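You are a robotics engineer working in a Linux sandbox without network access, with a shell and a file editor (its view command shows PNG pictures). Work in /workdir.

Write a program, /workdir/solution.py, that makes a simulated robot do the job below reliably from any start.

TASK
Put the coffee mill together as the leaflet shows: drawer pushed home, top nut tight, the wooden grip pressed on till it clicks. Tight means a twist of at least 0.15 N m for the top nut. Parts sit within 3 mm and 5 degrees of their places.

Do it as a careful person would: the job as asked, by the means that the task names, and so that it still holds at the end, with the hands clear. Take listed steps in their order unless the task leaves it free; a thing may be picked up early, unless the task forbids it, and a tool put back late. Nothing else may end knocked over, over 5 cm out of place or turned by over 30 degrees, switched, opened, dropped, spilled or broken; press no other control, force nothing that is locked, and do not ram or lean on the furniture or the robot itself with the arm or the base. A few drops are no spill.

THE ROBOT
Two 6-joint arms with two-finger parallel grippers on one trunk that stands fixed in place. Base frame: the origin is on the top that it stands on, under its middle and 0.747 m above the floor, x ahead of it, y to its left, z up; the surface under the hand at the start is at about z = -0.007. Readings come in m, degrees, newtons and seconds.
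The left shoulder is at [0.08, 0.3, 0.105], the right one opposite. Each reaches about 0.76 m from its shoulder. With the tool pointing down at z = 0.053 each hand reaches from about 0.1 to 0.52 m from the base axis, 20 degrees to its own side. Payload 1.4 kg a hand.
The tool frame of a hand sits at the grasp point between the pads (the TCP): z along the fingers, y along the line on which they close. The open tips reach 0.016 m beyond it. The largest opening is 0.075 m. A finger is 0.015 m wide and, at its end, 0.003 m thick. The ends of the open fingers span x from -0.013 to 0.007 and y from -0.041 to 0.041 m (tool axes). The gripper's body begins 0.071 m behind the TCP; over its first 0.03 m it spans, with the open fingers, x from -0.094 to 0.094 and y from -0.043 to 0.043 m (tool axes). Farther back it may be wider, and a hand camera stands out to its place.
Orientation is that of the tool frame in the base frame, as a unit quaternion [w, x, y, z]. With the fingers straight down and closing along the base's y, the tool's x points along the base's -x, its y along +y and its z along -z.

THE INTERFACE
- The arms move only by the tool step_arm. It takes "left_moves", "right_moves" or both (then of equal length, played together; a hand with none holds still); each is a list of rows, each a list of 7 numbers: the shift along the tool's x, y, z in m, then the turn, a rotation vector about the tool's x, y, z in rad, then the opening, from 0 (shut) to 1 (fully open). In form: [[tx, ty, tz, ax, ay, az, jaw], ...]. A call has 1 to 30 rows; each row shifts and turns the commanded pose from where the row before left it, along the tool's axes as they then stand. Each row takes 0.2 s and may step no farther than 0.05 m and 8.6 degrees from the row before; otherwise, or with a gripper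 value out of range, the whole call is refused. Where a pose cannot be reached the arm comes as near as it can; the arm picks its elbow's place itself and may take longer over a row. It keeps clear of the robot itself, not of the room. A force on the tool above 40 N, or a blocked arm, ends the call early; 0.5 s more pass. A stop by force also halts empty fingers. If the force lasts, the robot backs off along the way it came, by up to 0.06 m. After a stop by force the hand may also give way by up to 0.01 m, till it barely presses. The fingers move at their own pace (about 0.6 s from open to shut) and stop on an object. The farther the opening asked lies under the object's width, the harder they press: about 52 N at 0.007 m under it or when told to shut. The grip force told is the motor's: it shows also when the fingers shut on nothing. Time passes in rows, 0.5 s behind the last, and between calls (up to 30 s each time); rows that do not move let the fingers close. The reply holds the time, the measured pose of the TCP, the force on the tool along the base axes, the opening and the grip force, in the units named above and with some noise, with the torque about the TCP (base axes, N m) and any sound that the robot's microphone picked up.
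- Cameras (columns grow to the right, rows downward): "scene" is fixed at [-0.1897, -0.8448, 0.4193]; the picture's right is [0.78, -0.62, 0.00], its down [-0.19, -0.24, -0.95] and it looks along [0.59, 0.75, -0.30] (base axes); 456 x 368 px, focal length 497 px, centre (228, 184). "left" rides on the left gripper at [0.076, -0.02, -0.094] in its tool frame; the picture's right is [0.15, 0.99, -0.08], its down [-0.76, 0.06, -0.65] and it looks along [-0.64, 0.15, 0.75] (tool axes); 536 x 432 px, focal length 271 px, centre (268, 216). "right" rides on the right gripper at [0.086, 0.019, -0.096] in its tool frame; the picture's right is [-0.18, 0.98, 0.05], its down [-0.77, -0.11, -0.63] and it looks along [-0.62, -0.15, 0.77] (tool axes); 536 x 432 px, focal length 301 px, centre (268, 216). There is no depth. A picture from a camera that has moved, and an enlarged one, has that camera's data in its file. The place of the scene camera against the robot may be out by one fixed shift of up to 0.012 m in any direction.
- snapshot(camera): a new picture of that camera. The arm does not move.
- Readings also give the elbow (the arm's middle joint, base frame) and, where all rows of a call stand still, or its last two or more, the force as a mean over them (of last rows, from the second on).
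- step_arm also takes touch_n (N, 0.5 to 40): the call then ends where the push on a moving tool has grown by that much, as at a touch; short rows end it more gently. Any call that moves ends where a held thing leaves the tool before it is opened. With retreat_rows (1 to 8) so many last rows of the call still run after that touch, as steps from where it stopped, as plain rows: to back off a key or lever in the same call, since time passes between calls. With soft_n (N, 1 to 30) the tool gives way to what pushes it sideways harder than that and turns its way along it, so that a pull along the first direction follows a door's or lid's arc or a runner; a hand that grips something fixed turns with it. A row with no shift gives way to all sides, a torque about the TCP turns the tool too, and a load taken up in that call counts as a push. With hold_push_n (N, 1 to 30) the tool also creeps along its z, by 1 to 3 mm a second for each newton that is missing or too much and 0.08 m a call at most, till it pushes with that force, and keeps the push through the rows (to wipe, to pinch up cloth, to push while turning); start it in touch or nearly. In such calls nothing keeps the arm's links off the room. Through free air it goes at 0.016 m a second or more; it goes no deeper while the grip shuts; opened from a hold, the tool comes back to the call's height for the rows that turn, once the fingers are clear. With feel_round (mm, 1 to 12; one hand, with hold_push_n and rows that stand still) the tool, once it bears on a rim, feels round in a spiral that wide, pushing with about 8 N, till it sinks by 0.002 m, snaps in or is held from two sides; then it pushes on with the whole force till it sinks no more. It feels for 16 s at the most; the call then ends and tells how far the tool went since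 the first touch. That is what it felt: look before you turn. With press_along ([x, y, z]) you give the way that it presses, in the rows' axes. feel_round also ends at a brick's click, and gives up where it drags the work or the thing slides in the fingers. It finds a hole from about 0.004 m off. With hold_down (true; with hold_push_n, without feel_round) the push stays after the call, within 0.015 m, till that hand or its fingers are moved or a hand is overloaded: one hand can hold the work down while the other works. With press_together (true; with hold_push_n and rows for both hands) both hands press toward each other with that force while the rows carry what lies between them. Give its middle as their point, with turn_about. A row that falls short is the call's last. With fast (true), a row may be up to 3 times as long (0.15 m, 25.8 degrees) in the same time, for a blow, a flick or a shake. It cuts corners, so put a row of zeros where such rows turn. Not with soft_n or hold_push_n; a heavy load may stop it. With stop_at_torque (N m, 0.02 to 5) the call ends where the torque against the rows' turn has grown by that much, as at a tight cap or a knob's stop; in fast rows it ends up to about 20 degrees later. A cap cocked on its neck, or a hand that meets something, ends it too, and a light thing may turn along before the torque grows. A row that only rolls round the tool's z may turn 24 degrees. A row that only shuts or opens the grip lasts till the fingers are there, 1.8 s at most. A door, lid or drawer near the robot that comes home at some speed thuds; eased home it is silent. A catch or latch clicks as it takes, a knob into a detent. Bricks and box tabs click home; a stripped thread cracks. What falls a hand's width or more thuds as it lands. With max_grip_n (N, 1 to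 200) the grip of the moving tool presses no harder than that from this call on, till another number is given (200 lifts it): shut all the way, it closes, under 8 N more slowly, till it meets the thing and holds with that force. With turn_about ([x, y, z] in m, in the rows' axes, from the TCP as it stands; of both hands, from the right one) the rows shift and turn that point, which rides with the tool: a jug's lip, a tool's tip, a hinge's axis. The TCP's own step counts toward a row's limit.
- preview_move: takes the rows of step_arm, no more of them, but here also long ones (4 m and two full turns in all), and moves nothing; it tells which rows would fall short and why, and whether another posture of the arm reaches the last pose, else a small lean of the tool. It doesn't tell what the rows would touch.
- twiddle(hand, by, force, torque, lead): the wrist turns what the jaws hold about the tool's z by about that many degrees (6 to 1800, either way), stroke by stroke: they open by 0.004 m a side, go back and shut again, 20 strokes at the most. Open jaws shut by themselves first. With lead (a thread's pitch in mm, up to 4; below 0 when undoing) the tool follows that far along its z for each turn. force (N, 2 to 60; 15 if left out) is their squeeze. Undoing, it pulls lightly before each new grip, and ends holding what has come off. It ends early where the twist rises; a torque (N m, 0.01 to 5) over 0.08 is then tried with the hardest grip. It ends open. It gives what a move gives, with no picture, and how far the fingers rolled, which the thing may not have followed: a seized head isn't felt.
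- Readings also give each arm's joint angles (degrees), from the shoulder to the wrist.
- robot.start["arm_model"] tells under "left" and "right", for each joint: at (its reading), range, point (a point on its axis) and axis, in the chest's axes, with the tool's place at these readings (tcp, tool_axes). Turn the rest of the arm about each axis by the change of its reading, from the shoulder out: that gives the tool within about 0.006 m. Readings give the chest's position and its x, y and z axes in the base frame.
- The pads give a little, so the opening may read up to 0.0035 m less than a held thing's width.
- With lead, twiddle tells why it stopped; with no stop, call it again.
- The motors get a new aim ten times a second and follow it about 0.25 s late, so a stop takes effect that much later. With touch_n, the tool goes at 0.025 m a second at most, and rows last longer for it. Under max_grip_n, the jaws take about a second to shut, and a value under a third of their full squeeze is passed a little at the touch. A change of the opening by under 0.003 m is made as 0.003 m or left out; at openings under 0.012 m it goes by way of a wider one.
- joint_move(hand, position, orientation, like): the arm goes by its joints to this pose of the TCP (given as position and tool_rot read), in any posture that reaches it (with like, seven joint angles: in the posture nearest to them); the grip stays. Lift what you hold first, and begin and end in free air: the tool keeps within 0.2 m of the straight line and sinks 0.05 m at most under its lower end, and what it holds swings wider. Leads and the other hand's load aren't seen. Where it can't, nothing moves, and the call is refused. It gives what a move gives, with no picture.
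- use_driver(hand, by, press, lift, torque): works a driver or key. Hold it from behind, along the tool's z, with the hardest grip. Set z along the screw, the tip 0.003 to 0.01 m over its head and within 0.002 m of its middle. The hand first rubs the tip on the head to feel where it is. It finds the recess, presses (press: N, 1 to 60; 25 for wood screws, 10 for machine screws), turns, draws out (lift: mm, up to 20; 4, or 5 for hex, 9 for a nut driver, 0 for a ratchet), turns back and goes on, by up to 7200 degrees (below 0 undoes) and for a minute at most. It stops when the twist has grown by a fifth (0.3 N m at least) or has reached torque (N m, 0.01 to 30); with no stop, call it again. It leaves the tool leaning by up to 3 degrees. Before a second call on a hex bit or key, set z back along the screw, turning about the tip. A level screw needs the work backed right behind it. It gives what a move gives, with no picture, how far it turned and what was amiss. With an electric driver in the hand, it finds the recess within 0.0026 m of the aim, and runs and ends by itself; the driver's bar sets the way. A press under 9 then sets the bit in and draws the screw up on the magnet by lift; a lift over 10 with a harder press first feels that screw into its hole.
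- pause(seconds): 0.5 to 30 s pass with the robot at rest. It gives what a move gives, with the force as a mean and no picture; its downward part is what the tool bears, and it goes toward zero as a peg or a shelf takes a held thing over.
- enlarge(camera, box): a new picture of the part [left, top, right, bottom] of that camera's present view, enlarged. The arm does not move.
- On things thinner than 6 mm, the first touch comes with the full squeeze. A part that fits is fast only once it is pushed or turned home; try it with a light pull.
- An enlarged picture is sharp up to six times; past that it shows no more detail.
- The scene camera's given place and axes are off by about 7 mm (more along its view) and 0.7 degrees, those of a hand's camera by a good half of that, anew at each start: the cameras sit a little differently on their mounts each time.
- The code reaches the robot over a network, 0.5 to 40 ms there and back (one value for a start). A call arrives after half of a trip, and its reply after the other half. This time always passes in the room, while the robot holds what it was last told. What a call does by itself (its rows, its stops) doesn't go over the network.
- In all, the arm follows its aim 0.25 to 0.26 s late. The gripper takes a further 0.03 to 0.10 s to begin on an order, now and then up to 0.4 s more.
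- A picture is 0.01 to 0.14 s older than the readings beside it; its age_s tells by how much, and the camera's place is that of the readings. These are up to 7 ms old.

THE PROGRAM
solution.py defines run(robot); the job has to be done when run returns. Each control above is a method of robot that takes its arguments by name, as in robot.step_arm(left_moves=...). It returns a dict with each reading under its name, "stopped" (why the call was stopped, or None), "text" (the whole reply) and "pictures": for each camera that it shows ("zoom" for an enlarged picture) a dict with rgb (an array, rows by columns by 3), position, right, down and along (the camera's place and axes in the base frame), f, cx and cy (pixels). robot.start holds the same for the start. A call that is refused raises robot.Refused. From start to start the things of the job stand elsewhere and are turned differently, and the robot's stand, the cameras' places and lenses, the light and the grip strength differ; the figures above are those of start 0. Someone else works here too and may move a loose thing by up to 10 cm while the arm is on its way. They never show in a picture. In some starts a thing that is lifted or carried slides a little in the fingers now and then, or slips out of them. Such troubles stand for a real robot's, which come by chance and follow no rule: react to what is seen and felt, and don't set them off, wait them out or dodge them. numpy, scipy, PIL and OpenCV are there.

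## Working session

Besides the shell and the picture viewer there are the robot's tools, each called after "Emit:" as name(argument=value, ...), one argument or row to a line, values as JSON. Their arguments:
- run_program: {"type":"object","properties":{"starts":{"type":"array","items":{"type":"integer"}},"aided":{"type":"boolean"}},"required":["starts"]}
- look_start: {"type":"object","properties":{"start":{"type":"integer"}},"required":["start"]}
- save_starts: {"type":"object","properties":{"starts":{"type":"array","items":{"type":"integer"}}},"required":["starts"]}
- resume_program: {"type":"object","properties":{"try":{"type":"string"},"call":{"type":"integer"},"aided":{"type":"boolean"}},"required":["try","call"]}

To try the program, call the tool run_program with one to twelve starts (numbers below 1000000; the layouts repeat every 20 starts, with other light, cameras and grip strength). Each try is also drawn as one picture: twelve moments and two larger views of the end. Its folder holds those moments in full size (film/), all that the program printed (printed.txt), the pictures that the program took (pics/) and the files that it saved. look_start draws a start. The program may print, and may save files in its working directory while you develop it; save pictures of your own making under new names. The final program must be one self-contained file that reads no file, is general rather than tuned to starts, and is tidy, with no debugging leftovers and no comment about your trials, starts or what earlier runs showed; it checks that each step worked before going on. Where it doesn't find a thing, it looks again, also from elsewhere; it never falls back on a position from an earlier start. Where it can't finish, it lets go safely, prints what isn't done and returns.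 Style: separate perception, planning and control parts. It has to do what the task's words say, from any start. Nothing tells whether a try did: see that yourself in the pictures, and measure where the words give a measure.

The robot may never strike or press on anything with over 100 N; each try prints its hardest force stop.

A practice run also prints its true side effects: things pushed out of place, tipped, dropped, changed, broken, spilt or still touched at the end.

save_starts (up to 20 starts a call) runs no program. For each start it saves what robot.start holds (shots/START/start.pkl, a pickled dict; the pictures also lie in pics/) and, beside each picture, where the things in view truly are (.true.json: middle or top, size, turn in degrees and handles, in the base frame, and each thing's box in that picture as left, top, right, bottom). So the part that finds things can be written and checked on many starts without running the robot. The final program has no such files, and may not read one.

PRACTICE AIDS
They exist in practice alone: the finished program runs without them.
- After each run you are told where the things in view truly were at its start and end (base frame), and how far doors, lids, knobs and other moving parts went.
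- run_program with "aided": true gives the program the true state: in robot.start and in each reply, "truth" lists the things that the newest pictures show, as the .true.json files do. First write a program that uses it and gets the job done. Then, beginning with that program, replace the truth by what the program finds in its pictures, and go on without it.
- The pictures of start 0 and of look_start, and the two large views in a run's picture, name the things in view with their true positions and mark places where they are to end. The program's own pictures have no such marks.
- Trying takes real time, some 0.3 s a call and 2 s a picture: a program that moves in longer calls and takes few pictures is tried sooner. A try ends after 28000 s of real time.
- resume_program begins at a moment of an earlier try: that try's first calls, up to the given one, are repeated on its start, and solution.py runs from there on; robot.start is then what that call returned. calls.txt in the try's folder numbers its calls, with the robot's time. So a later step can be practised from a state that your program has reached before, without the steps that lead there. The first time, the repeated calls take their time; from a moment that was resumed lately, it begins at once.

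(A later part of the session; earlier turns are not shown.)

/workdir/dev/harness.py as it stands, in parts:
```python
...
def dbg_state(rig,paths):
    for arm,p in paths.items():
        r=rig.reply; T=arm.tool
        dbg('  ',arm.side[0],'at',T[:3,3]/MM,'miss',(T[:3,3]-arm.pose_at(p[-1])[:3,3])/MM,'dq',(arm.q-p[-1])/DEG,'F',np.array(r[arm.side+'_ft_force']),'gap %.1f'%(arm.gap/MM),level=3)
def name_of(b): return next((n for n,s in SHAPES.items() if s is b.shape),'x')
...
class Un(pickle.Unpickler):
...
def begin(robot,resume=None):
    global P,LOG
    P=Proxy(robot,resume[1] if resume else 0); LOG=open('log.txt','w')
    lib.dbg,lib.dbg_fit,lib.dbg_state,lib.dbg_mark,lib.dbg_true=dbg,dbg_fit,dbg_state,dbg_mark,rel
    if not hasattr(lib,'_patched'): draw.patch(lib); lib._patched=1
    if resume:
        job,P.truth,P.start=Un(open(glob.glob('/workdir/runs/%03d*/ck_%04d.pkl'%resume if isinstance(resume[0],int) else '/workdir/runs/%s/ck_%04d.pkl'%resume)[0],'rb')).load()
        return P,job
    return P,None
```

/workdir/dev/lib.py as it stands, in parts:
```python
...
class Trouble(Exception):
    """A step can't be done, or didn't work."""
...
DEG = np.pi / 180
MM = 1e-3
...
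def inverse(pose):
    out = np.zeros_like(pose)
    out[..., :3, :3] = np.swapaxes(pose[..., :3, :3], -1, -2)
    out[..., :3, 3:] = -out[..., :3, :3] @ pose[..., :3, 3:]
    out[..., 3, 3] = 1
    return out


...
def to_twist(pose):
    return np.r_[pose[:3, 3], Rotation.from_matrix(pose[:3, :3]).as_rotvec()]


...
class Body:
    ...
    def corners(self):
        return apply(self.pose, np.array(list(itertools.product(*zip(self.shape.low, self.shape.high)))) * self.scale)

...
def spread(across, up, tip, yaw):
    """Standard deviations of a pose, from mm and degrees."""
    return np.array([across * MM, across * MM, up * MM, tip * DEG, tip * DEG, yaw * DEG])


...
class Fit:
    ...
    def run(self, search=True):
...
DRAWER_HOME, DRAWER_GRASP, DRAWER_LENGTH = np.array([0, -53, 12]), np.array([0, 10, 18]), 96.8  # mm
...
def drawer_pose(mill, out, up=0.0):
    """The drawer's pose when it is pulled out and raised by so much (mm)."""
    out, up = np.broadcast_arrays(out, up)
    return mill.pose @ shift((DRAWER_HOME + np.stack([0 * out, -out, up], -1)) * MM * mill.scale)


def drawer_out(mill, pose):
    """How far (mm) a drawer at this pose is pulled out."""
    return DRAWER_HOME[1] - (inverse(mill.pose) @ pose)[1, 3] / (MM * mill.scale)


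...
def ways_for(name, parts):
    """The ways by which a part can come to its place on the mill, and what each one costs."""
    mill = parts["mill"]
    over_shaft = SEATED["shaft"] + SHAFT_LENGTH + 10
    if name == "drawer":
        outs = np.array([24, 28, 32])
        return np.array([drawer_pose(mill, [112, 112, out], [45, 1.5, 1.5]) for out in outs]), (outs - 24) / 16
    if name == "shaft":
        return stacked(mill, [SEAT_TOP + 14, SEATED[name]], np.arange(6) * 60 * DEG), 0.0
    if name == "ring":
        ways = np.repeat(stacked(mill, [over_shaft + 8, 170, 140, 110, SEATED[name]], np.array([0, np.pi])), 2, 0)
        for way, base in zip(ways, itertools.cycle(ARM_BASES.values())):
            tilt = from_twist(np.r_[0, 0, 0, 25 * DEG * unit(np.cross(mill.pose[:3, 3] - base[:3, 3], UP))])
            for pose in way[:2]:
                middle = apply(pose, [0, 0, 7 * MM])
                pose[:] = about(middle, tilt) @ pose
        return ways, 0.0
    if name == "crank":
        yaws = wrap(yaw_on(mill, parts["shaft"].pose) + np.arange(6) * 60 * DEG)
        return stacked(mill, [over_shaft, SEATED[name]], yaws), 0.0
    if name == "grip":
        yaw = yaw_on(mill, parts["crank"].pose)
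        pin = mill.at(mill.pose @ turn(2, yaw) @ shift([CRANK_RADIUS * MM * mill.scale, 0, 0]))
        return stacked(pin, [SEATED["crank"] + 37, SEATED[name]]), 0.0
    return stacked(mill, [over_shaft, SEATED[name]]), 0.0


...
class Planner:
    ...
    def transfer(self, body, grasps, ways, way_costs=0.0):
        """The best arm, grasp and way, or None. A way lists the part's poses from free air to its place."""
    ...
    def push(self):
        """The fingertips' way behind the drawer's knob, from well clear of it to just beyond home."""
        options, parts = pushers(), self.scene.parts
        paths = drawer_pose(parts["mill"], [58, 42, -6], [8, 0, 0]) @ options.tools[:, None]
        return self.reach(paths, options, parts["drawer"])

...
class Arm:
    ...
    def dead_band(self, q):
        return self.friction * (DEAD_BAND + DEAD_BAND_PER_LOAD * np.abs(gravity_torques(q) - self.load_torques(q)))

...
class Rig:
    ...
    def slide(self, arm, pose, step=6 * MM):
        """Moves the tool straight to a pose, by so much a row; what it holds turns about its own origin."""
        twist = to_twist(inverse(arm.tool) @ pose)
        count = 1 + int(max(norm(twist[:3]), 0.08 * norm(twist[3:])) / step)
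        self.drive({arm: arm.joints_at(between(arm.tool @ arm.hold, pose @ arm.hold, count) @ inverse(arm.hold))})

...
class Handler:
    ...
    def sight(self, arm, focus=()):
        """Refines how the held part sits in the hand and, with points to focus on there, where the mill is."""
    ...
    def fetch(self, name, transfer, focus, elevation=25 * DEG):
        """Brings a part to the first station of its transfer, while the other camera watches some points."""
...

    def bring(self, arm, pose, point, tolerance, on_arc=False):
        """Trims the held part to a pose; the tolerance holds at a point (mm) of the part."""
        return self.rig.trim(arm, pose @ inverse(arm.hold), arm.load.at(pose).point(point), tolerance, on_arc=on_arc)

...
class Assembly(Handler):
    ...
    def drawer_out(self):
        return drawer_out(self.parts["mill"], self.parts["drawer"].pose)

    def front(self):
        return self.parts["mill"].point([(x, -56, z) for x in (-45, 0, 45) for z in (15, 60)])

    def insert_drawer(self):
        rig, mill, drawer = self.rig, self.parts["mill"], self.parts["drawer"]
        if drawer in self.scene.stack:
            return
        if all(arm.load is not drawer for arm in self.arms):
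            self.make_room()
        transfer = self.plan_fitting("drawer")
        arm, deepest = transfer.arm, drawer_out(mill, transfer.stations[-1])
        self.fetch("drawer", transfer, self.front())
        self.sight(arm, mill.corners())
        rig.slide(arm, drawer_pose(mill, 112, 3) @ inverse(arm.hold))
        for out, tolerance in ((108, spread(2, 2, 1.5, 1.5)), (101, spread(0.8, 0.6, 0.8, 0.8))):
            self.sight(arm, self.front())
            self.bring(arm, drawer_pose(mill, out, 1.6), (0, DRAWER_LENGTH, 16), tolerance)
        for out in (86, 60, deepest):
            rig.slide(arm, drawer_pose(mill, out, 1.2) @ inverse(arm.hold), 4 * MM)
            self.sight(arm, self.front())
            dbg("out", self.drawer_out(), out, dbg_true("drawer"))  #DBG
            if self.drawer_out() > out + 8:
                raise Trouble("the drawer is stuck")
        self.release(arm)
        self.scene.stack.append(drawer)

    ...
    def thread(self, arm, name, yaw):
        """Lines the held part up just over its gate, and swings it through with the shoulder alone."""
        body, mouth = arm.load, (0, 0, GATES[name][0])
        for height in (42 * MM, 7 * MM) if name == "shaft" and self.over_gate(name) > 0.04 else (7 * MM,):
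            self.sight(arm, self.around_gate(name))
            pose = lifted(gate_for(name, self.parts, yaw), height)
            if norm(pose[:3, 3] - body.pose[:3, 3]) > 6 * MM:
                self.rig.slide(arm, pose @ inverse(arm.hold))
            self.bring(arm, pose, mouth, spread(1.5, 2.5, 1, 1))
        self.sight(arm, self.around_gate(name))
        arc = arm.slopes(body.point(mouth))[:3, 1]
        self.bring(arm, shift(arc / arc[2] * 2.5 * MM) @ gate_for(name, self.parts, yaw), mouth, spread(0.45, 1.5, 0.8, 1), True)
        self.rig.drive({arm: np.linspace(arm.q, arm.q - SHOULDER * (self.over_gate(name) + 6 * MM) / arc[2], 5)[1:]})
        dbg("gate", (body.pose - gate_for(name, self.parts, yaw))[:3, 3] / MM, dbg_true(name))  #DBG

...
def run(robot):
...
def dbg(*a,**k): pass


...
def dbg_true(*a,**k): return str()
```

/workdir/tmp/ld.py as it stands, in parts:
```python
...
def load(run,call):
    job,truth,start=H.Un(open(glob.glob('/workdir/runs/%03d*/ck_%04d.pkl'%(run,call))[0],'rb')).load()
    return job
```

View /workdir/tmp/m.png

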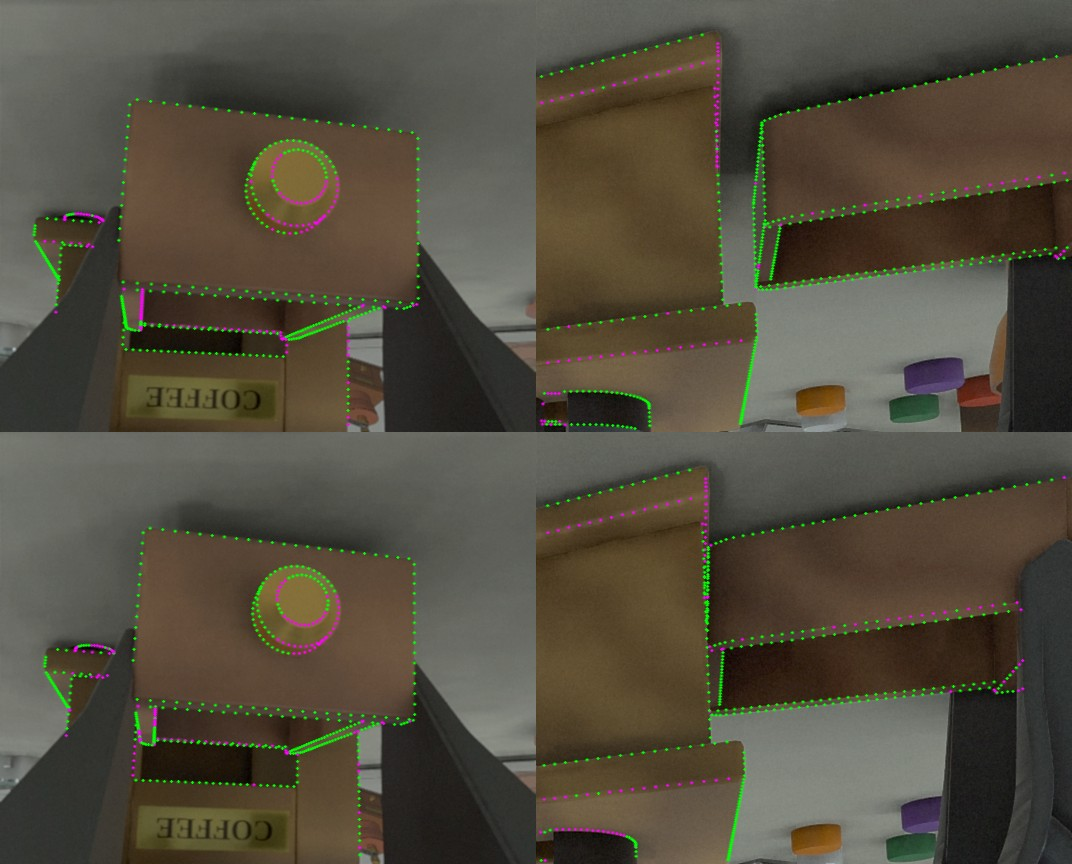

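```bash
cd /workdir && cat tmp/ld.py && cat > tmp/q1.py <<'E'
import sys; sys.path.insert(0,'tmp')
from ld import *
import lib
from lib import *
job,truth=load('033_0',174)[:2]
m,d=job.parts['mill'],job.parts['drawer']
T=inverse(m.pose)@d.pose
print(to_twist(T)/[MM,MM,MM,DEG,DEG,DEG], m.scale,d.scale)
print(to_twist(m.pose)/[MM,MM,MM,DEG,DEG,DEG])
print(truth['mill drawer'],truth[[k for k in truth if 'mill' in str(k) and 'drawer' not in str(k)][0]])
for a in job.arms: print(a.q/DEG,a.friction,a.weight,a.dead_band(a.q)/DEG)
E
./py tmp/q1.py; W=250 ./lg 033_0 140 'candidate' | head -32; grep -E "^(16[0-9]|17[0-2]) .*(learn|pulse)" runs/033_start0/log.txt | sed -E 's/  */ /g'
```

```text
import harness as H,glob,lib
from lib import *
def load(run,call):
    job,truth,start=H.Un(open(glob.glob('/workdir/runs/%03d*/ck_%04d.pkl'%(run,call))[0],'rb')).load()
    return job
140 l at [337.3 246.6 36.] miss [-2.3 .2 4.9] dq [0 0 -1.2 2.2 .2 -.1] F [1.3 -.6 8.8] gap 57.0
141 l at [337.2 246.6 36.4] miss [-.1 0 .4] dq [0 -.1 0 .1 0 0] F [-1.6 .7 1.8] gap 57.0
142 l at [336.8 246.7 36.] miss [-.4 .1 -.3] dq [0 0 0 0 0 0] F [-.9 .5 -.2] gap 70.9
143 l at [339.5 246.1 63.4] miss [2.7 -.5 -.6] dq [0 .2 -.1 -.6 0 0] F [0 .4 -2.3] gap 70.9
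145 fit f0145_16_drawer drawer .92 | [-.6 .9 1.5 0 0 -.1] [-1.8 -.6 .5 -.1 .2 0]
145 viewpoint -4.65
146 r at [149.7 -138.6 147.2] miss [0 .4 -.1] dq [.1 0 .1 -.1 .1 .2] F [1.3 2.1 2.8] gap .0
147 fit f0147_17_mill mill .69 | [-1.8 -2.4 -.6 0 0 -.3]
147 take drawer left .17 [5.3 9.9 120 55.2 39.7 96.7 -78. -32.3 142.3 35.2 -19.9 -26.8 -67. -8.9 138.9 12.5 -13.4 -17.6]
149 l at [334.8 256.7 65.3] miss [-1.6 0 -2.] dq [0 .2 .2 -.1 -.1 -.7] F [.6 -.5 2.2] gap 75.0
151 fit f0151_18_drawer drawer .85 | [1.2 .1 -.7 0 0 0] [.4 .4 -.1 .1 .2 .2]
151 trim 0 [2.9 .1 -3.6 -.1 -.8 -.5]
152 trim 1 [.4 .5 .5 0 -.4 .5]
153 l at [334.7 256.9 37.9] miss [-2.9 .1 0] dq [0 0 .1 .6 0 -.2] F [-.1 -.8 2.1] gap 75.0
155 fit f0155_19_drawer drawer .84 | [.1 .4 -.3 0 0 .1] [.5 .6 -.4 .1 .2 .3]
155 trim 0 [3.1 .4 -3.3 0 -.8 -.2]
156 trim 1 [-.2 .4 .1 0 -.4 0]
157 l at [337.9 256.6 34.6] miss [0 -.3 .1] dq [0 0 0 0 0 0] F [-2.1 -.7 -.7] gap 56.9
157 gap 56.90 57.11
158 l at [341.2 257. 68.7] miss [3.3 .4 1.4] dq [0 .2 -.6 -.1 0 0] F [-.7 -.4 -3.4] gap 56.9
160 fit f0160_20_drawer drawer .77 | [-.3 -.7 .7 0 -.1 -.5] [-.1 .9 .2 .1 .1 .3]
161 l at [136.3 89.7 88.6] miss [-2.8 5.4 -2.9] dq [0 .2 -.2 1.8 .6 .1] F [2.7 -.9 2.5] gap 56.9
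163 fit f0163_21_drawer_mill drawer .80 mill .66 | [-.1 .1 .1 -.2 0 .1] [0 .4 .9 -.3 -.3 .2] [.3 .6 1.3 0 0 .2]
164 l at [136.9 86.4 47.7] miss [-1.4 3.4 -2.3] dq [-.2 .1 .1 .9 -.1 -.2] F [1.5 1.1 2.] gap 56.9
166 fit f0166_22_drawer_mill drawer .82 mill .68 | [0 .1 0 0 .1 0] [.5 1.5 -.9 0 -.1 .1] [-.6 .7 -2.3 0 0 .1]
166 trim 0 [3.8 -5.8 .1 -1. -.4 0]
167 l at [139.1 82.2 45.5] miss [-.8 1.9 -.9] dq [0 0 0 .5 .1 0] F [-.3 2.2 .1] gap 56.9
167 trim 1 [1.1 -1.9 1.7 -.8 0 -.2]
169 fit f0169_23_drawer_mill drawer .82 mill .73 | [-.1 0 0 0 0 -.1] [1. 1.6 -.6 0 -.2 .2] [.3 -.1 .8 0 0 0]
169 trim 0 [6.5 -7. 2.5 -.9 .1 -.2]
170 l at [145.3 78.7 43.2] miss [-.9 2.5 -3.4] dq [-.1 .6 0 .6 -.1 -.5] F [-2.8 3. -.5] gap 56.9
170 trim 1 [.3 -3.4 4.8 -.6 -.2 -.2]
161 245s learn l [-0. -0.2 0.2 -1.8 -0.6 -0.1] [-1. 1. 1. -1. -1. 1.] [11.4 9.9 11.1 8.4 9.7 10.2] w 3.0
171 251s pulse [ 0. -5.5 0. -5.9 0. 4.3] [-0.5 -5. 0.2 -6.3 1.2 7.6] [ 6. 10.3 6. 6.1 5.9 7. ]Traceback (most recent call last):
  File "/workdir/tmp/q1.py", line 5, in <module>
    job,truth=load('033_0',174)[:2]
              ~~~~^^^^^^^^^^^^^
  File "/workdir/tmp/ld.py", line 4, in load
    job,truth,start=H.Un(open(glob.glob('/workdir/runs/%03d*/ck_%04d.pkl'%(run,call))[0],'rb')).load()
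                                        ~~~~~~~~~~~~~~~~~~~~~~~~~~~~~~~~~^~~~~~~~~~~
TypeError: %d format: a real number is required, not str
```

```bash
cd /workdir && W=220 ./lg 033_1 70 'candidate|trim|search' | awk '$1<=135' | head -70
```

```text
70 bundle 1542 px .30 noise [.1 0 0 0 .1 0]
70 level [-2.6 .1 -.1 0] scale .9913
70 MARK put the drawer in
70 site [285. 0 0] -120.00 cost 4.98 7.14 ['grip', 'drawer']
70 viewpoint -18.01
72 l at [515.6 .3 209.9] miss [.2 -.9 1.6] dq [-.2 .4 -1.2 .7 -.4 -.3] F [-10.8 3.1 -6.5] gap .0
73 fit f0073_1_mill mill .62 | [-1. -1.1 3.2 0 0 0]
73 take grip right 2.11 [70 30.7 92.7 61.6 1. -27.4 17.7 .8 124.7 57.3 4.4 -72.3 17.7 3.7 129.2 49.9 4.4 -72.2]
75 r at [200.5 4.8 59.7] miss [3. 2.6 .7] dq [-.2 .3 -.7 -.1 .2 0] F [-.1 -3.9 .5] gap 44.1
76 fit f0076_2_grip grip .87 | [-1. -2.6 -.3 0 0 -1.1]
77 r at [197.7 2. 55.6] miss [1.2 2.3 2.] dq [-.1 .1 -.6 .2 0 .1] F [1.4 1.2 2.] gap 44.1
79 r at [197.7 -1.6 26.] miss [1.2 -1.2 1.2] dq [0 .2 -.4 .6 .5 .1] F [1.1 -.6 1.6] gap 44.1
80 fit f0080_3_grip grip .90 | [.2 .1 .1 0 0 .3]
82 r at [198. .6 21.7] miss [.4 -.2 0] dq [-.1 0 0 0 0 0] F [-.7 -1.9 .2] gap 24.6
82 gap 24.60 25.77
83 r at [198.8 2.7 54.9] miss [.8 2.2 -4.] dq [0 .7 -.1 -.6 0 0] F [-.8 .2 -3.5] gap 24.6
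84 fit f0084_4_grip grip .82 | [-.1 -.3 -.1 1.2 .1 -.2]
85 r at [298.3 -284. 53.] miss [-1.9 -1.3 1.] dq [-.2 -.1 -.1 .6 0 .6] F [.2 .3 2.3] gap 24.6
87 fit f0087_5_grip grip .89 | [-.1 -.2 .4 -.6 -.1 -.3] [.1 .1 -.5 .2 -.1 0]
88 r at [298.8 -281.5 30.7] miss [-1.4 1.1 .1] dq [.1 -.1 0 .3 -.3 .2] F [-.5 .7 1.8] gap 24.6
89 r at [300.7 -282.2 21.8] miss [.4 .3 3.2] dq [0 -.2 -.6 .9 -.1 -.3] F [-1.2 1.1 4.2] gap 24.6
90 r at [300.6 -282.2 21.8] miss [0 0 .1] dq [0 0 0 0 0 0] F [-2.7 -.5 .3] gap 24.6
91 r at [300.6 -282.2 21.8] miss [0 0 0] dq [0 0 0 0 0 0] F [-2.5 -1.1 .4] gap 38.7
92 r at [302.5 -281.4 51.] miss [1.8 .9 -.9] dq [.1 .4 -.2 -.3 0 0] F [-.3 -.5 -2.8] gap 38.7
94 fit f0094_6_grip grip .83 | [-3.2 -.1 -.1 0 0 -1.6] [0 .3 -.5 .1 -.1 0]
94 site [285. 0 0] -120.00 cost 3.78 7.09 ['drawer']
94 viewpoint -3.25
95 r at [198.6 -39.5 123.9] miss [1.2 .3 -1.4] dq [0 .4 -.2 -.1 .1 -.4] F [.4 -.7 2.2] gap .0
95 take drawer left 2.67 [-59.3 -10.7 139.3 33.7 -30 -57.2 -57.6 -27.7 143.1 44.6 -28.6 -52.4 -57.7 -25.4 149. 36.4 -28.6 -52.5]
96 MOVED mill drawer [.251, .114, .011] [.199, .179, .011] -87.00 -88.00
97 l at [228.5 116.2 64.3] miss [.4 1.3 -1.4] dq [.3 .2 .1 -.2 .3 1.] F [3.1 -3. .6] gap 74.4
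99 fit f0099_7_drawer drawer .08 | [7.3 16.3 .5 0 0 4.5] [-.4 .4 .2 .1 .1 0]
99 TROUBLE the drawer isn't where it was
99 MARK put the drawer in
100 l at [229.2 115.8 65.1] miss [.7 -.4 .7] dq [0 -.1 0 -.1 -.2 -.6] F [.5 -2.8 .7] gap 74.4
101 l at [229.2 115.5 65.3] miss [0 -.3 -.5] dq [0 0 .1 -.2 0 0] F [-.5 1. -2.9] gap 74.4
102 r at [198.7 -38.9 125.3] miss [.3 -.1 .1] dq [0 -.1 .1 -.1 0 .1] F [-1.9 -.5 .2] gap .0
103 l at [269.8 320.9 292.5] miss [1.6 -1.3 .4] dq [-.4 0 .1 -.4 -.2 -.8] F [.4 -2.1 -4.] gap 74.4
104 r at [270.7 -323.2 296.7] miss [1.3 -1.7 1.2] dq [-.4 .2 -.2 -.2 -.1 -.4] F [.7 1.6 -3.3] gap .0
104 viewpoint 2.51
105 l at [328.2 201. 198.4] miss [-1.2 -.7 -.8] dq [0 .2 0 .3 .4 .1] F [-.7 .3 1.2] gap .0
106 viewpoint 2.50
107 l at [150 136.3 184.3] miss [1.1 .2 -.3] dq [0 .3 -.2 .2 -.1 .7] F [2.4 -1. 2.7] gap .0
108 viewpoint 2.26
109 l at [178.2 75.4 210.8] miss [.1 .8 2.8] dq [.2 -.7 0 -.2 .2 .4] F [1.1 .5 3.5] gap .0
111 l at [268.8 322.1 292.2] miss [.6 -.1 .1] dq [.4 .1 0 -.1 .5 -.4] F [-.5 -2.4 -4.1] gap .0
111 viewpoint 2.39
112 r at [165.9 136.4 185.8] miss [1.6 1.1 -.2] dq [-.1 .2 -.1 -.3 .2 -.2] F [.5 -5.3 -3.2] gap .0
113 viewpoint 2.69
114 r at [215.4 26.1 210.5] miss [1.8 .9 -1.4] dq [0 .3 -.1 -.2 .5 .4] F [3.1 3.1 2.5] gap .0
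115 viewpoint 2.30
116 r at [390.6 22.6 184.9] miss [1.1 -.3 .2] dq [0 .2 -.4 .2 .5 .4] F [-8. -4.3 -5.9] gap .0
118 r at [269.1 -323.2 296.2] miss [-.2 -1.7 .7] dq [-.3 -.2 0 -.1 .2 .1] F [2.2 .1 3.5] gap .0
118 site [285. -15. 0] -120.00 cost 2.75 7.09 []
118 viewpoint -2.40
119 l at [238.2 99.3 119.] miss [-.2 .3 -.3] dq [.1 .3 -.1 .3 .2 0] F [1.5 1.5 2.9] gap .0
120 fit f0120_8_mill mill .56 | [-1.7 4.6 -.8 0 0 -.3]
120 take mill right .50 [37.6 20.8 85.5 60.6 -5.7 -18.5 51.7 17.5 84.3 67. 7.8 36. 51.7 17.5 89.9 61.4 7.8 36.]
121 r at [359.6 -67.8 141.4] miss [.2 1.2 .8] dq [0 .2 -.4 .1 -.3 .1] F [-3.7 -4. -1.8] gap 75.0
123 fit f0123_9_mill mill .65 | [.9 -4.3 -.8 0 0 .2] [1.2 -3. -.8 -.1 .1 -.1]
124 r at [360.8 -72.7 132.4] miss [.6 .8 -2.4] dq [.1 .7 -.4 .2 0 -.1] F [4.9 3.9 2.4] gap 75.0
125 r at [360.9 -73.5 111.] miss [.6 -.1 -1.7] dq [0 .7 -.5 .4 .1 .2] F [6.3 3.8 2.2] gap 75.0
127 fit f0127_10_mill mill .64 | [.5 -.3 -.1 0 0 .1] [1.2 -2.5 0 0 .1 -.1]
130 r at [361.8 -73.6 109.6] miss [0 .1 0] dq [0 0 0 0 0 0] F [-2.4 -2.3 -.5] gap 57.6
130 gap 57.60 58.09
131 r at [362.5 -72.7 141.3] miss [.7 .9 .7] dq [.1 -.2 .2 -.4 0 0] F [-5.8 -3.6 -8.8] gap 57.6
133 fit f0133_11_mill mill .63 | [-.2 .7 -.3 0 -.2 -.1] [1.6 -2.5 -.2 -.1 .1 -.1]
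134 r at [284.4 -13.4 132.8] miss [1.3 2.8 -.6] dq [.1 .5 -.6 -.1 0 -.2] F [4.6 4.8 -3.2] gap 57.6
```

```bash
cd /workdir && ls runs/033_start1 | head -80 | tr '\n' ' '; cat tmp/ov.py; cat runs/033_start1/printed.txt
```

```text
calls.txt ck_0070.pkl ck_0099.pkl ck_0189.pkl f0073_1_mill.jpg f0076_2_grip.jpg f0080_3_grip.jpg f0084_4_grip.jpg f0087_5_grip.jpg f0094_6_grip.jpg f0099_7_drawer.jpg f0120_8_mill.jpg f0123_9_mill.jpg f0127_10_mill.jpg f0133_11_mill.jpg f0136_12_mill.jpg f0143_13_mill.jpg f0146_14_mill.jpg f0149_15_drawer.jpg f0153_16_drawer.jpg f0158_17_drawer.jpg f0161_18_drawer_mill.jpg f0164_19_drawer_mill.jpg f0168_20_drawer_mill.jpg f0183_21_drawer_mill.jpg f0186_22_drawer_mill.jpg f0189_23_drawer_mill.jpg f0195_24_mill.jpg f0198_25_drawer_mill.jpg f0201_26_drawer_mill.jpg f0205_27_drawer_mill.jpg f0211_28_drawer_mill.jpg f0214_29_drawer_mill.jpg f0217_30_drawer_mill.jpg film film.png log.txt pics printed.txt solution.py import sys,glob,cv2,numpy as np
sys.path.insert(0,'/workdir/dev'); import draw
run=sorted(glob.glob('/workdir/runs/%s*'%sys.argv[1].replace('_','_start')))[0]
ims=[cv2.imread(f) for c in sys.argv[2:] for f in sorted(glob.glob('%s/f%04d_*.jpg'%(run,int(c))))]
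cv2.imwrite('/workdir/tmp/m.png',draw.pack(ims,1650))
To put the drawer in: the drawer isn't where it was.
To put the drawer in: the drawer is stuck.
To put the drawer in: the drawer is stuck.
GAVE UP put the drawer in it didn't work in 3 attempts
217 calls 284s
```

```bash
cd /workdir && python3 - <<'E'
import re
def sub(f,a,b):
    s=open(f).read(); assert s.count(a)==1,(f,a,s.count(a)); open(f,'w').write(s.replace(a,b))
sub('src/48_grasps.py','''        outs = np.array([24, 28, 32])
        return np.array([drawer_pose(mill, [112, 112, out], [45, 1.5, 1.5]) for out in outs]), (outs - 24) / 16''','''        outs = np.array([28, 33, 38])
        return np.array([drawer_pose(mill, [112, 112, out], [45, 1.5, 1.5]) for out in outs]), (outs - 28) / 16''')
sub('src/70_job.py','''        arm, deepest = transfer.arm, drawer_out(mill, transfer.stations[-1])
        self.fetch("drawer", transfer, self.front())
        self.sight(arm, mill.corners())
        rig.slide(arm, drawer_pose(mill, 112, 3) @ inverse(arm.hold))
        for out, tolerance in ((108, spread(2, 2, 1.5, 1.5)), (101, spread(0.8, 0.6, 0.8, 0.8))):
            self.sight(arm, self.front())
            self.bring(arm, drawer_pose(mill, out, 1.6), (0, DRAWER_LENGTH, 16), tolerance)
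        for out in (86, 60, deepest):
            rig.slide(arm, drawer_pose(mill, out, 1.2) @ inverse(arm.hold), 4 * MM)
            self.sight(arm, self.front())
            dbg("out", self.drawer_out(), out, dbg_true("drawer"))  #DBG
            if self.drawer_out() > out + 8:
                raise Trouble("the drawer is stuck")
''','''        arm, deepest = transfer.arm, drawer_out(mill, transfer.stations[-1]) + 7
        self.fetch("drawer", transfer, self.front())
        self.sight(arm, mill.corners())
        rig.slide(arm, drawer_pose(mill, 108, 3) @ inverse(arm.hold))
        for outs in [(104,)] + [(100.5, 96.5, 92.5)] * 4:
            self.sight(arm, self.front())
            dbg("out", self.drawer_out(), dbg_true("drawer"))  #DBG
            if self.drawer_out() < DRAWER_LENGTH - 2:
                break
            for out in outs:
                self.bring(arm, drawer_pose(mill, out, 2), (0, DRAWER_LENGTH, 16), spread(1, 0.7, 1, 1), 12 if out > 100 else 2)
        for out in (70, deepest):
            rig.slide(arm, drawer_pose(mill, out, 1.5) @ inverse(arm.hold), 4 * MM)
            self.sight(arm, self.front())
            dbg("out", self.drawer_out(), out, dbg_true("drawer"))  #DBG
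            if self.drawer_out() > out + 10:
                raise Trouble("the drawer is stuck")
''')
sub('src/64_handling.py','''    def bring(self, arm, pose, point, tolerance, on_arc=False):''','''    def bring(self, arm, pose, point, tolerance, tries=12, on_arc=False):''')
sub('src/64_handling.py','tolerance, on_arc=on_arc)','tolerance, tries, on_arc)')
sub('src/70_job.py','spread(0.45, 1.5, 0.8, 1), True)','spread(0.45, 1.5, 0.8, 1), on_arc=True)')
sub('src/50_planning.py','''        paths = drawer_pose(parts["mill"], [58, 42, -6], [8, 0, 0]) @ options.tools[:, None]''','''        out = drawer_out(parts["mill"], parts["drawer"].pose)
        paths = drawer_pose(parts["mill"], [out + 24, out + 8, -6], [8, 0, 0]) @ options.tools[:, None]''')
sub('dev/harness.py',"'dq',(arm.q-p[-1])/DEG,","'dq',(arm.q-p[-1])/DEG,''.join('-0+'[int(s)+1] for s in arm.sense),")
E
cat > tmp/sub.py <<'E'
def sub(f,a,b):
    f='/workdir/'+f; s=open(f).read(); assert s.count(a)==1,(f,a,s.count(a)); open(f,'w').write(s.replace(a,b))
E
cp tmp/sub.py dev/sub.py
cat > tmp/ld.py <<'E'
import harness as H,glob,lib
from lib import *
def load(run,call):
    job,truth,start=H.Un(open('/workdir/runs/%s/ck_%04d.pkl'%(run.replace('_','_start'),call),'rb')).load()
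    return job,truth
E
python3 build.py; cat solution.py
```

```text
import sys; sys.path.insert(0,'/workdir/dev')
from t import *
def run(robot): full(robot,attempts=3)
```

Emit:
run_program(
  starts=[0,1],
  aided=true,
)

```text
start 0: the program ran to its end; ended at 520 s after 375 calls; force stops 0; side effects: cm drawer is still touched; picture: runs/034_start0/film.png
truly, at the start (base frame, m): mill body middle [0.412, -0.075, 0.045], turned 159.0 degrees; mill drawer middle [0.343, 0.163, 0.01], turned -42.0 degrees; burr shaft middle [0.37, -0.214, 0.069], turned -174.0 degrees; copper hopper middle [0.199, 0.221, 0.024], turned -7.0 degrees; hopper lid middle [0.43, 0.118, 0.004], turned -86.0 degrees; thrust collar middle [0.252, -0.242, -0.002], turned 132.0 degrees; crank middle [0.547, -0.366, 0.007], turned 50.0 degrees; top nut middle [0.186, -0.192, 0.002], turned -6.0 degrees; crank grip middle [0.44, -0.197, 0.005], turned -75.0 degrees; tube cap middle [0.43, 0.337, 0.001], turned -117.0 degrees; tube cap middle [0.35, 0.349, 0.001], turned -94.0 degrees; burr holder middle [0.37, -0.214, 0.005], turned -82.0 degrees; tube cap middle [0.472, 0.397, 0.001], turned -89.0 degrees; tube cap middle [0.358, 0.425, 0.001], turned -103.0 degrees; tube cap middle [0.418, 0.435, 0.001], turned -97.0 degrees; tube cap middle [0.215, 0.449, 0.001], turned -136.0 degrees
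truly, at the end (base frame, m): mill body middle [0.26, -0.033, 0.045], turned -141.0 degrees; mill drawer middle [0.189, 0.05, 0.022], turned -134.0 degrees; burr shaft middle [0.37, -0.214, 0.069], turned -174.0 degrees; ring burr middle [0.424, -0.32, 0.003], turned 60.0 degrees; copper hopper middle [0.199, 0.221, 0.024], turned -7.0 degrees; hopper lid middle [0.43, 0.118, 0.004], turned -86.0 degrees; thrust collar middle [0.252, -0.242, -0.002], turned 132.0 degrees; crank middle [0.547, -0.366, 0.007], turned 50.0 degrees; top nut middle [0.186, -0.192, 0.002], turned -6.0 degrees; crank grip middle [0.44, -0.197, 0.005], turned -75.0 degrees; burr holder middle [0.37, -0.214, 0.005], turned -82.0 degrees; tube cap middle [0.235, 0.353, 0.001], turned -117.0 degrees; tube cap middle [0.35, 0.349, 0.001], turned -94.0 degrees; tube cap middle [0.43, 0.337, 0.001], turned -117.0 degrees; tube cap middle [0.215, 0.449, 0.001], turned -136.0 degrees; tube cap middle [0.358, 0.425, 0.001], turned -103.0 degrees
To put the drawer in: an arm was stopped: stopped in row 26 (right hand): the held thing left the tool; the commanded pose is now the measured one.
To put the drawer in: the mill has shifted.
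To put the drawer in: the drawer is stuck.
GAVE UP put the drawer in it didn't work in 3 attempts
375 calls 413s

start 1: the program ran to its end; ended at 709 s after 603 calls; force stops 0; side effects: cm case is still touched; cm ring is still touched; picture: runs/034_start1/film.png
truly, at the start (base frame, m): mill body middle [0.352, -0.072, 0.045], turned -78.0 degrees; mill drawer middle [0.251, 0.114, 0.011], turned -87.0 degrees; burr shaft middle [0.389, -0.215, 0.069], turned 3.0 degrees; ring burr middle [0.106, -0.149, 0.004], turned -110.0 degrees; copper hopper middle [0.337, 0.21, 0.024], turned -70.0 degrees; hopper lid middle [0.413, 0.081, 0.005], turned 14.0 degrees; thrust collar middle [0.005, -0.119, -0.001], turned -20.0 degrees; crank middle [0.236, -0.159, 0.007], turned -72.0 degrees; top nut middle [0.186, -0.22, 0.003], turned 55.0 degrees; crank grip middle [0.185, 0.004, 0.006], turned 96.0 degrees; tube cap middle [0.388, 0.284, 0.002], turned -71.0 degrees; tube cap middle [0.33, 0.313, 0.002], turned -128.0 degrees; tube cap middle [0.467, 0.314, 0.002], turned -84.0 degrees; burr holder middle [0.389, -0.215, 0.006], turned -116.0 degrees; tube cap middle [0.391, 0.402, 0.002], turned -96.0 degrees; tube cap middle [0.323, 0.422, 0.002], turned -99.0 degrees
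truly, at the end (base frame, m): mill body middle [0.27, -0.016, 0.045], turned -129.0 degrees; burr shaft middle [0.269, -0.016, 0.122], turned 107.0 degrees; ring burr middle [0.269, -0.016, 0.095], turned 49.0 degrees; copper hopper middle [0.337, 0.21, 0.024], turned -70.0 degrees; hopper lid middle [0.413, 0.081, 0.005], turned 14.0 degrees; thrust collar middle [0.005, -0.119, -0.001], turned -20.0 degrees; crank middle [0.236, -0.159, 0.007], turned -72.0 degrees; top nut middle [0.186, -0.22, 0.003], turned 55.0 degrees; crank grip middle [0.285, -0.282, 0.006], turned 130.0 degrees; tube cap middle [0.388, 0.284, 0.002], turned -71.0 degrees; tube cap middle [0.33, 0.313, 0.002], turned -128.0 degrees; tube cap middle [0.227, 0.343, 0.002], turned -107.0 degrees; burr holder middle [0.39, -0.215, 0.006], turned -116.0 degrees; tube cap middle [0.467, 0.314, 0.002], turned -84.0 degrees; leaflet middle [0.56, -0.083, 0.123], turned -96.0 degrees; tube cap middle [0.391, 0.402, 0.002], turned -96.0 degrees
To put the ring on: the ring doesn't go down.
To put the ring on: the ring doesn't go down.
To put the ring on: the ring doesn't go down.
GAVE UP put the ring on it didn't work in 3 attempts
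603 calls 885s
```

```bash
cd /workdir && W=190 ./lg 034_0 70 'candidate|trim|search|viewp' | awk '$1<=112' | head -50; echo; grep -E " (out|MARK|TROUBLE|take|site) " runs/034_start0/log.txt | sed -E 's/  */ /g' | cut -c1-200
```

```text
70 bundle 1338 px .26 noise [.1 0 0 0 0 0]
70 level [-.3 0 -.3 0] scale 1.0041
70 MARK put the drawer in
70 site [255. -30 0] -135.00 cost 3.70 inf ['ring']
71 l at [465.8 -40.1 226.5] miss [-1.6 1. 2.6] dq [0 -.4 .2 .3 .2 .2] -+-+++ F [-2.8 .5 .9] gap .0
71 take ring right 1.18 [63.1 17.3 106.3 56. 19. 87.7 -7.5 -.5 121.4 40.3 -2.5 -7.1 -7.5 1.8 126.3 33.1 -2.5 -7.1]
72 MOVED mill body [.412, -.075, .045] [.411, -.019, .045] 159.00 161.00
73 r at [228.4 -8.9 61.3] miss [.4 .7 .2] dq [0 .2 -.3 .1 0 .2] +++++- F [1. -.3 2.5] gap 59.4
74 fit f0074_1_ring ring .74 | [-.1 1.6 .3 0 0 .5]
77 r at [227.6 -9. 35.2] miss [-.3 -1. .8] dq [0 .1 -.3 .6 .1 -.1] +++-+0 F [.2 -.8 3.4] gap 59.4
78 fit f0078_2_ring ring .80 | [.2 1.1 -.3 0 0 0]
80 r at [228.8 -6.5 30.1] miss [.1 -.1 0] dq [0 0 0 0 0 0] 000000 F [-1.1 -1.4 -.2] gap 40.7
80 gap 40.70 41.37
81 r at [229.8 -4. 58.6] miss [1. 2.5 -2.5] dq [0 .5 -.1 -.7 0 0] 0--+00 F [-1.2 -.1 -5.9] gap 40.7
82 fit f0082_3_ring ring .62 | [.9 -.9 .5 .1 -.4 .4]
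83 TEXT stopped in row 26 (right hand): the held thing left the tool; the commanded pose is now the measured one
83 TROUBLE an arm was stopped: stopped in row 26 (right hand): the held thing left the tool; the commanded pose is now the measured one
83 MARK put the drawer in
84 l at [466. -39.7 226.7] miss [-.4 .2 -.1] dq [0 -.2 .3 -.2 0 0] 000000 F [9.6 -1.2 .9] gap .0
85 r at [371.2 -332.2 74.2] miss [.1 .2 0] dq [0 0 0 0 0 0] 000000 F [-.6 .6 -.5] gap .0
86 l at [258.6 324.2 297.9] miss [-6.7 2.1 5.2] dq [-.2 -1.3 -.5 .8 -1.4 -1.1] +-++-+ F [1.7 -2.2 4.4] gap .0
87 r at [275.4 -320.7 289.9] miss [1.4 .9 -.3] dq [1. .5 -.3 .1 1.4 1.6] +--+++ F [-.3 0 -4.1] gap .0
89 l at [434. -165.2 209.6] miss [2.5 2.5 4.5] dq [0 -.1 -.7 .5 -1.1 -.1] -+--++ F [-7. 8.1 -3.5] gap .0
92 l at [374.3 -182.7 202.5] miss [4.7 4.4 -.6] dq [.5 -.4 .2 .7 -1. .7] +++-+- F [-.6 .8 2.1] gap .0
94 l at [270.9 -273. 202.8] miss [1.9 -.3 -6.5] dq [-.1 .7 -.4 .5 -.8 .9] --+--- F [3.8 -7.3 1.] gap .0
96 l at [257.9 325.1 298.5] miss [-7.4 3. 5.7] dq [-.3 -1.3 -.6 1. -1.8 -.9] +-++-+ F [1.2 -1.6 3.4] gap .0
97 r at [353.8 -173.5 183.6] miss [-1.7 .1 .2] dq [-.1 -.5 .6 -.3 -.5 -.1] ++--++ F [-4.5 -3.2 -4.1] gap .0
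99 r at [237.8 -395.2 203.6] miss [.1 3.5 -.6] dq [0 .2 -.1 .5 -.8 1.2] --+--- F [3.1 .1 4.2] gap .0
101 r at [317.1 -458.9 234.1] miss [-.4 -.4 -.3] dq [-.3 0 .1 -.1 -.3 .2] -+---- F [-1.9 3.8 -4.5] gap .0
103 r at [272.9 -322.4 291.7] miss [-1.2 -.7 1.5] dq [-.4 -.1 -.3 .3 -.3 -.4] +--+++ F [.4 -1.3 -3.7] gap .0
104 l at [358.8 306. 250.6] miss [-5.8 2.7 6.2] dq [.1 -1.6 .2 .4 -.7 -.3] -+--++ F [-3.2 .4 -4.3] gap .0
106 l at [216.6 448.4 253.8] miss [-9.7 .3 5.8] dq [2.2 -1.4 -.6 1.2 .6 0] +-++++ F [2.1 -.7 4.1] gap .0
108 l at [112.5 540.4 293.9] miss [-8. -.8 2.1] dq [1.3 -.8 -.2 .7 .3 .6] -++--+ F [1.8 2.4 4.1] gap .0
110 l at [296.9 467.3 251.5] miss [-6.9 1.9 8.3] dq [.3 -1.2 -.6 1.3 -.6 -.7] -+--++ F [-3.4 1.4 -3.8] gap .0
112 l at [204. 482.5 319.3] miss [-7.1 -1.3 6.1] dq [-.4 -.7 -1. 1.8 -.5 -2.9] --+--- F [1. 1. 3.4] gap .0

70 67s MARK put the drawer in
70 67s site [255. -30. 0.] -135.00 cost 3.70 inf ['ring']
71 102s take ring right 1.18 [ 63.1 17.3 106.3 56. 19. 87.7 -7.5 -0.5 121.4 40.3 -2.5 -7.1 -7.5 1.8 126.3 33.1 -2.5 -7.1]
83 126s TROUBLE an arm was stopped: stopped in row 26 (right hand): the held thing left the tool; the commanded pose is now the measured one
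83 126s MARK put the drawer in
195 317s site [255. -30. 0.] -135.00 cost 2.50 inf []
197 327s TROUBLE the mill has shifted
197 327s MARK put the drawer in
199 330s site [255. -15. 0.] -135.00 cost 2.46 8.44 []
201 332s take mill right 0.97 [ 39.6 30.5 70.8 59.4 -1. -0.5 53.5 10.5 91.5 65.7 -16.4 -49.6 53.6 10.5 97.1 60. -16.4 -49.5]
224 354s site [251.7 -19.1 0.8] -135.34 cost 0.00 0.00 []
228 365s take drawer left 2.26 [ -30.4 14.1 110.6 59.1 14.9 102.6 -11.1 7.5 111.4 64.7 -14.7 -101.5 -11.1 9.5 116.2 57.9 -14.7 -101.5]
273 422s take drawer left 0.00 [ 2.8 8.1 120.2 53.9 34.9 92.7 -75. -32.2 140.2 40.9 -15.9 -25.1 -65.4 -9.9 137.3 19.6 -10.8 -16.8]
314 468s out 109.16 TRUE drawer c=[ -0. -123.5 34. ] yaw 1 tilt 1 z [15. 53.]
328 480s out 104.86 TRUE drawer c=[ 1.4 -119.2 30. ] yaw 2 tilt 2 z [11. 49.]
345 495s out 98.97 TRUE drawer c=[ -1.4 -113.6 27. ] yaw 1 tilt 2 z [ 7. 47.]
357 505s out 96.07 TRUE drawer c=[ -2.8 -110.8 30. ] yaw 1 tilt 1 z [11. 48.]
366 512s out 98.91 TRUE drawer c=[ -0.7 -112.9 27. ] yaw 1 tilt 1 z [ 8. 45.]
375 520s out 88.41 70 TRUE drawer c=[ 2.9 -108.2 29. ] yaw 7 tilt 3 z [ 7. 50.]
375 520s TROUBLE the drawer is stuck
```

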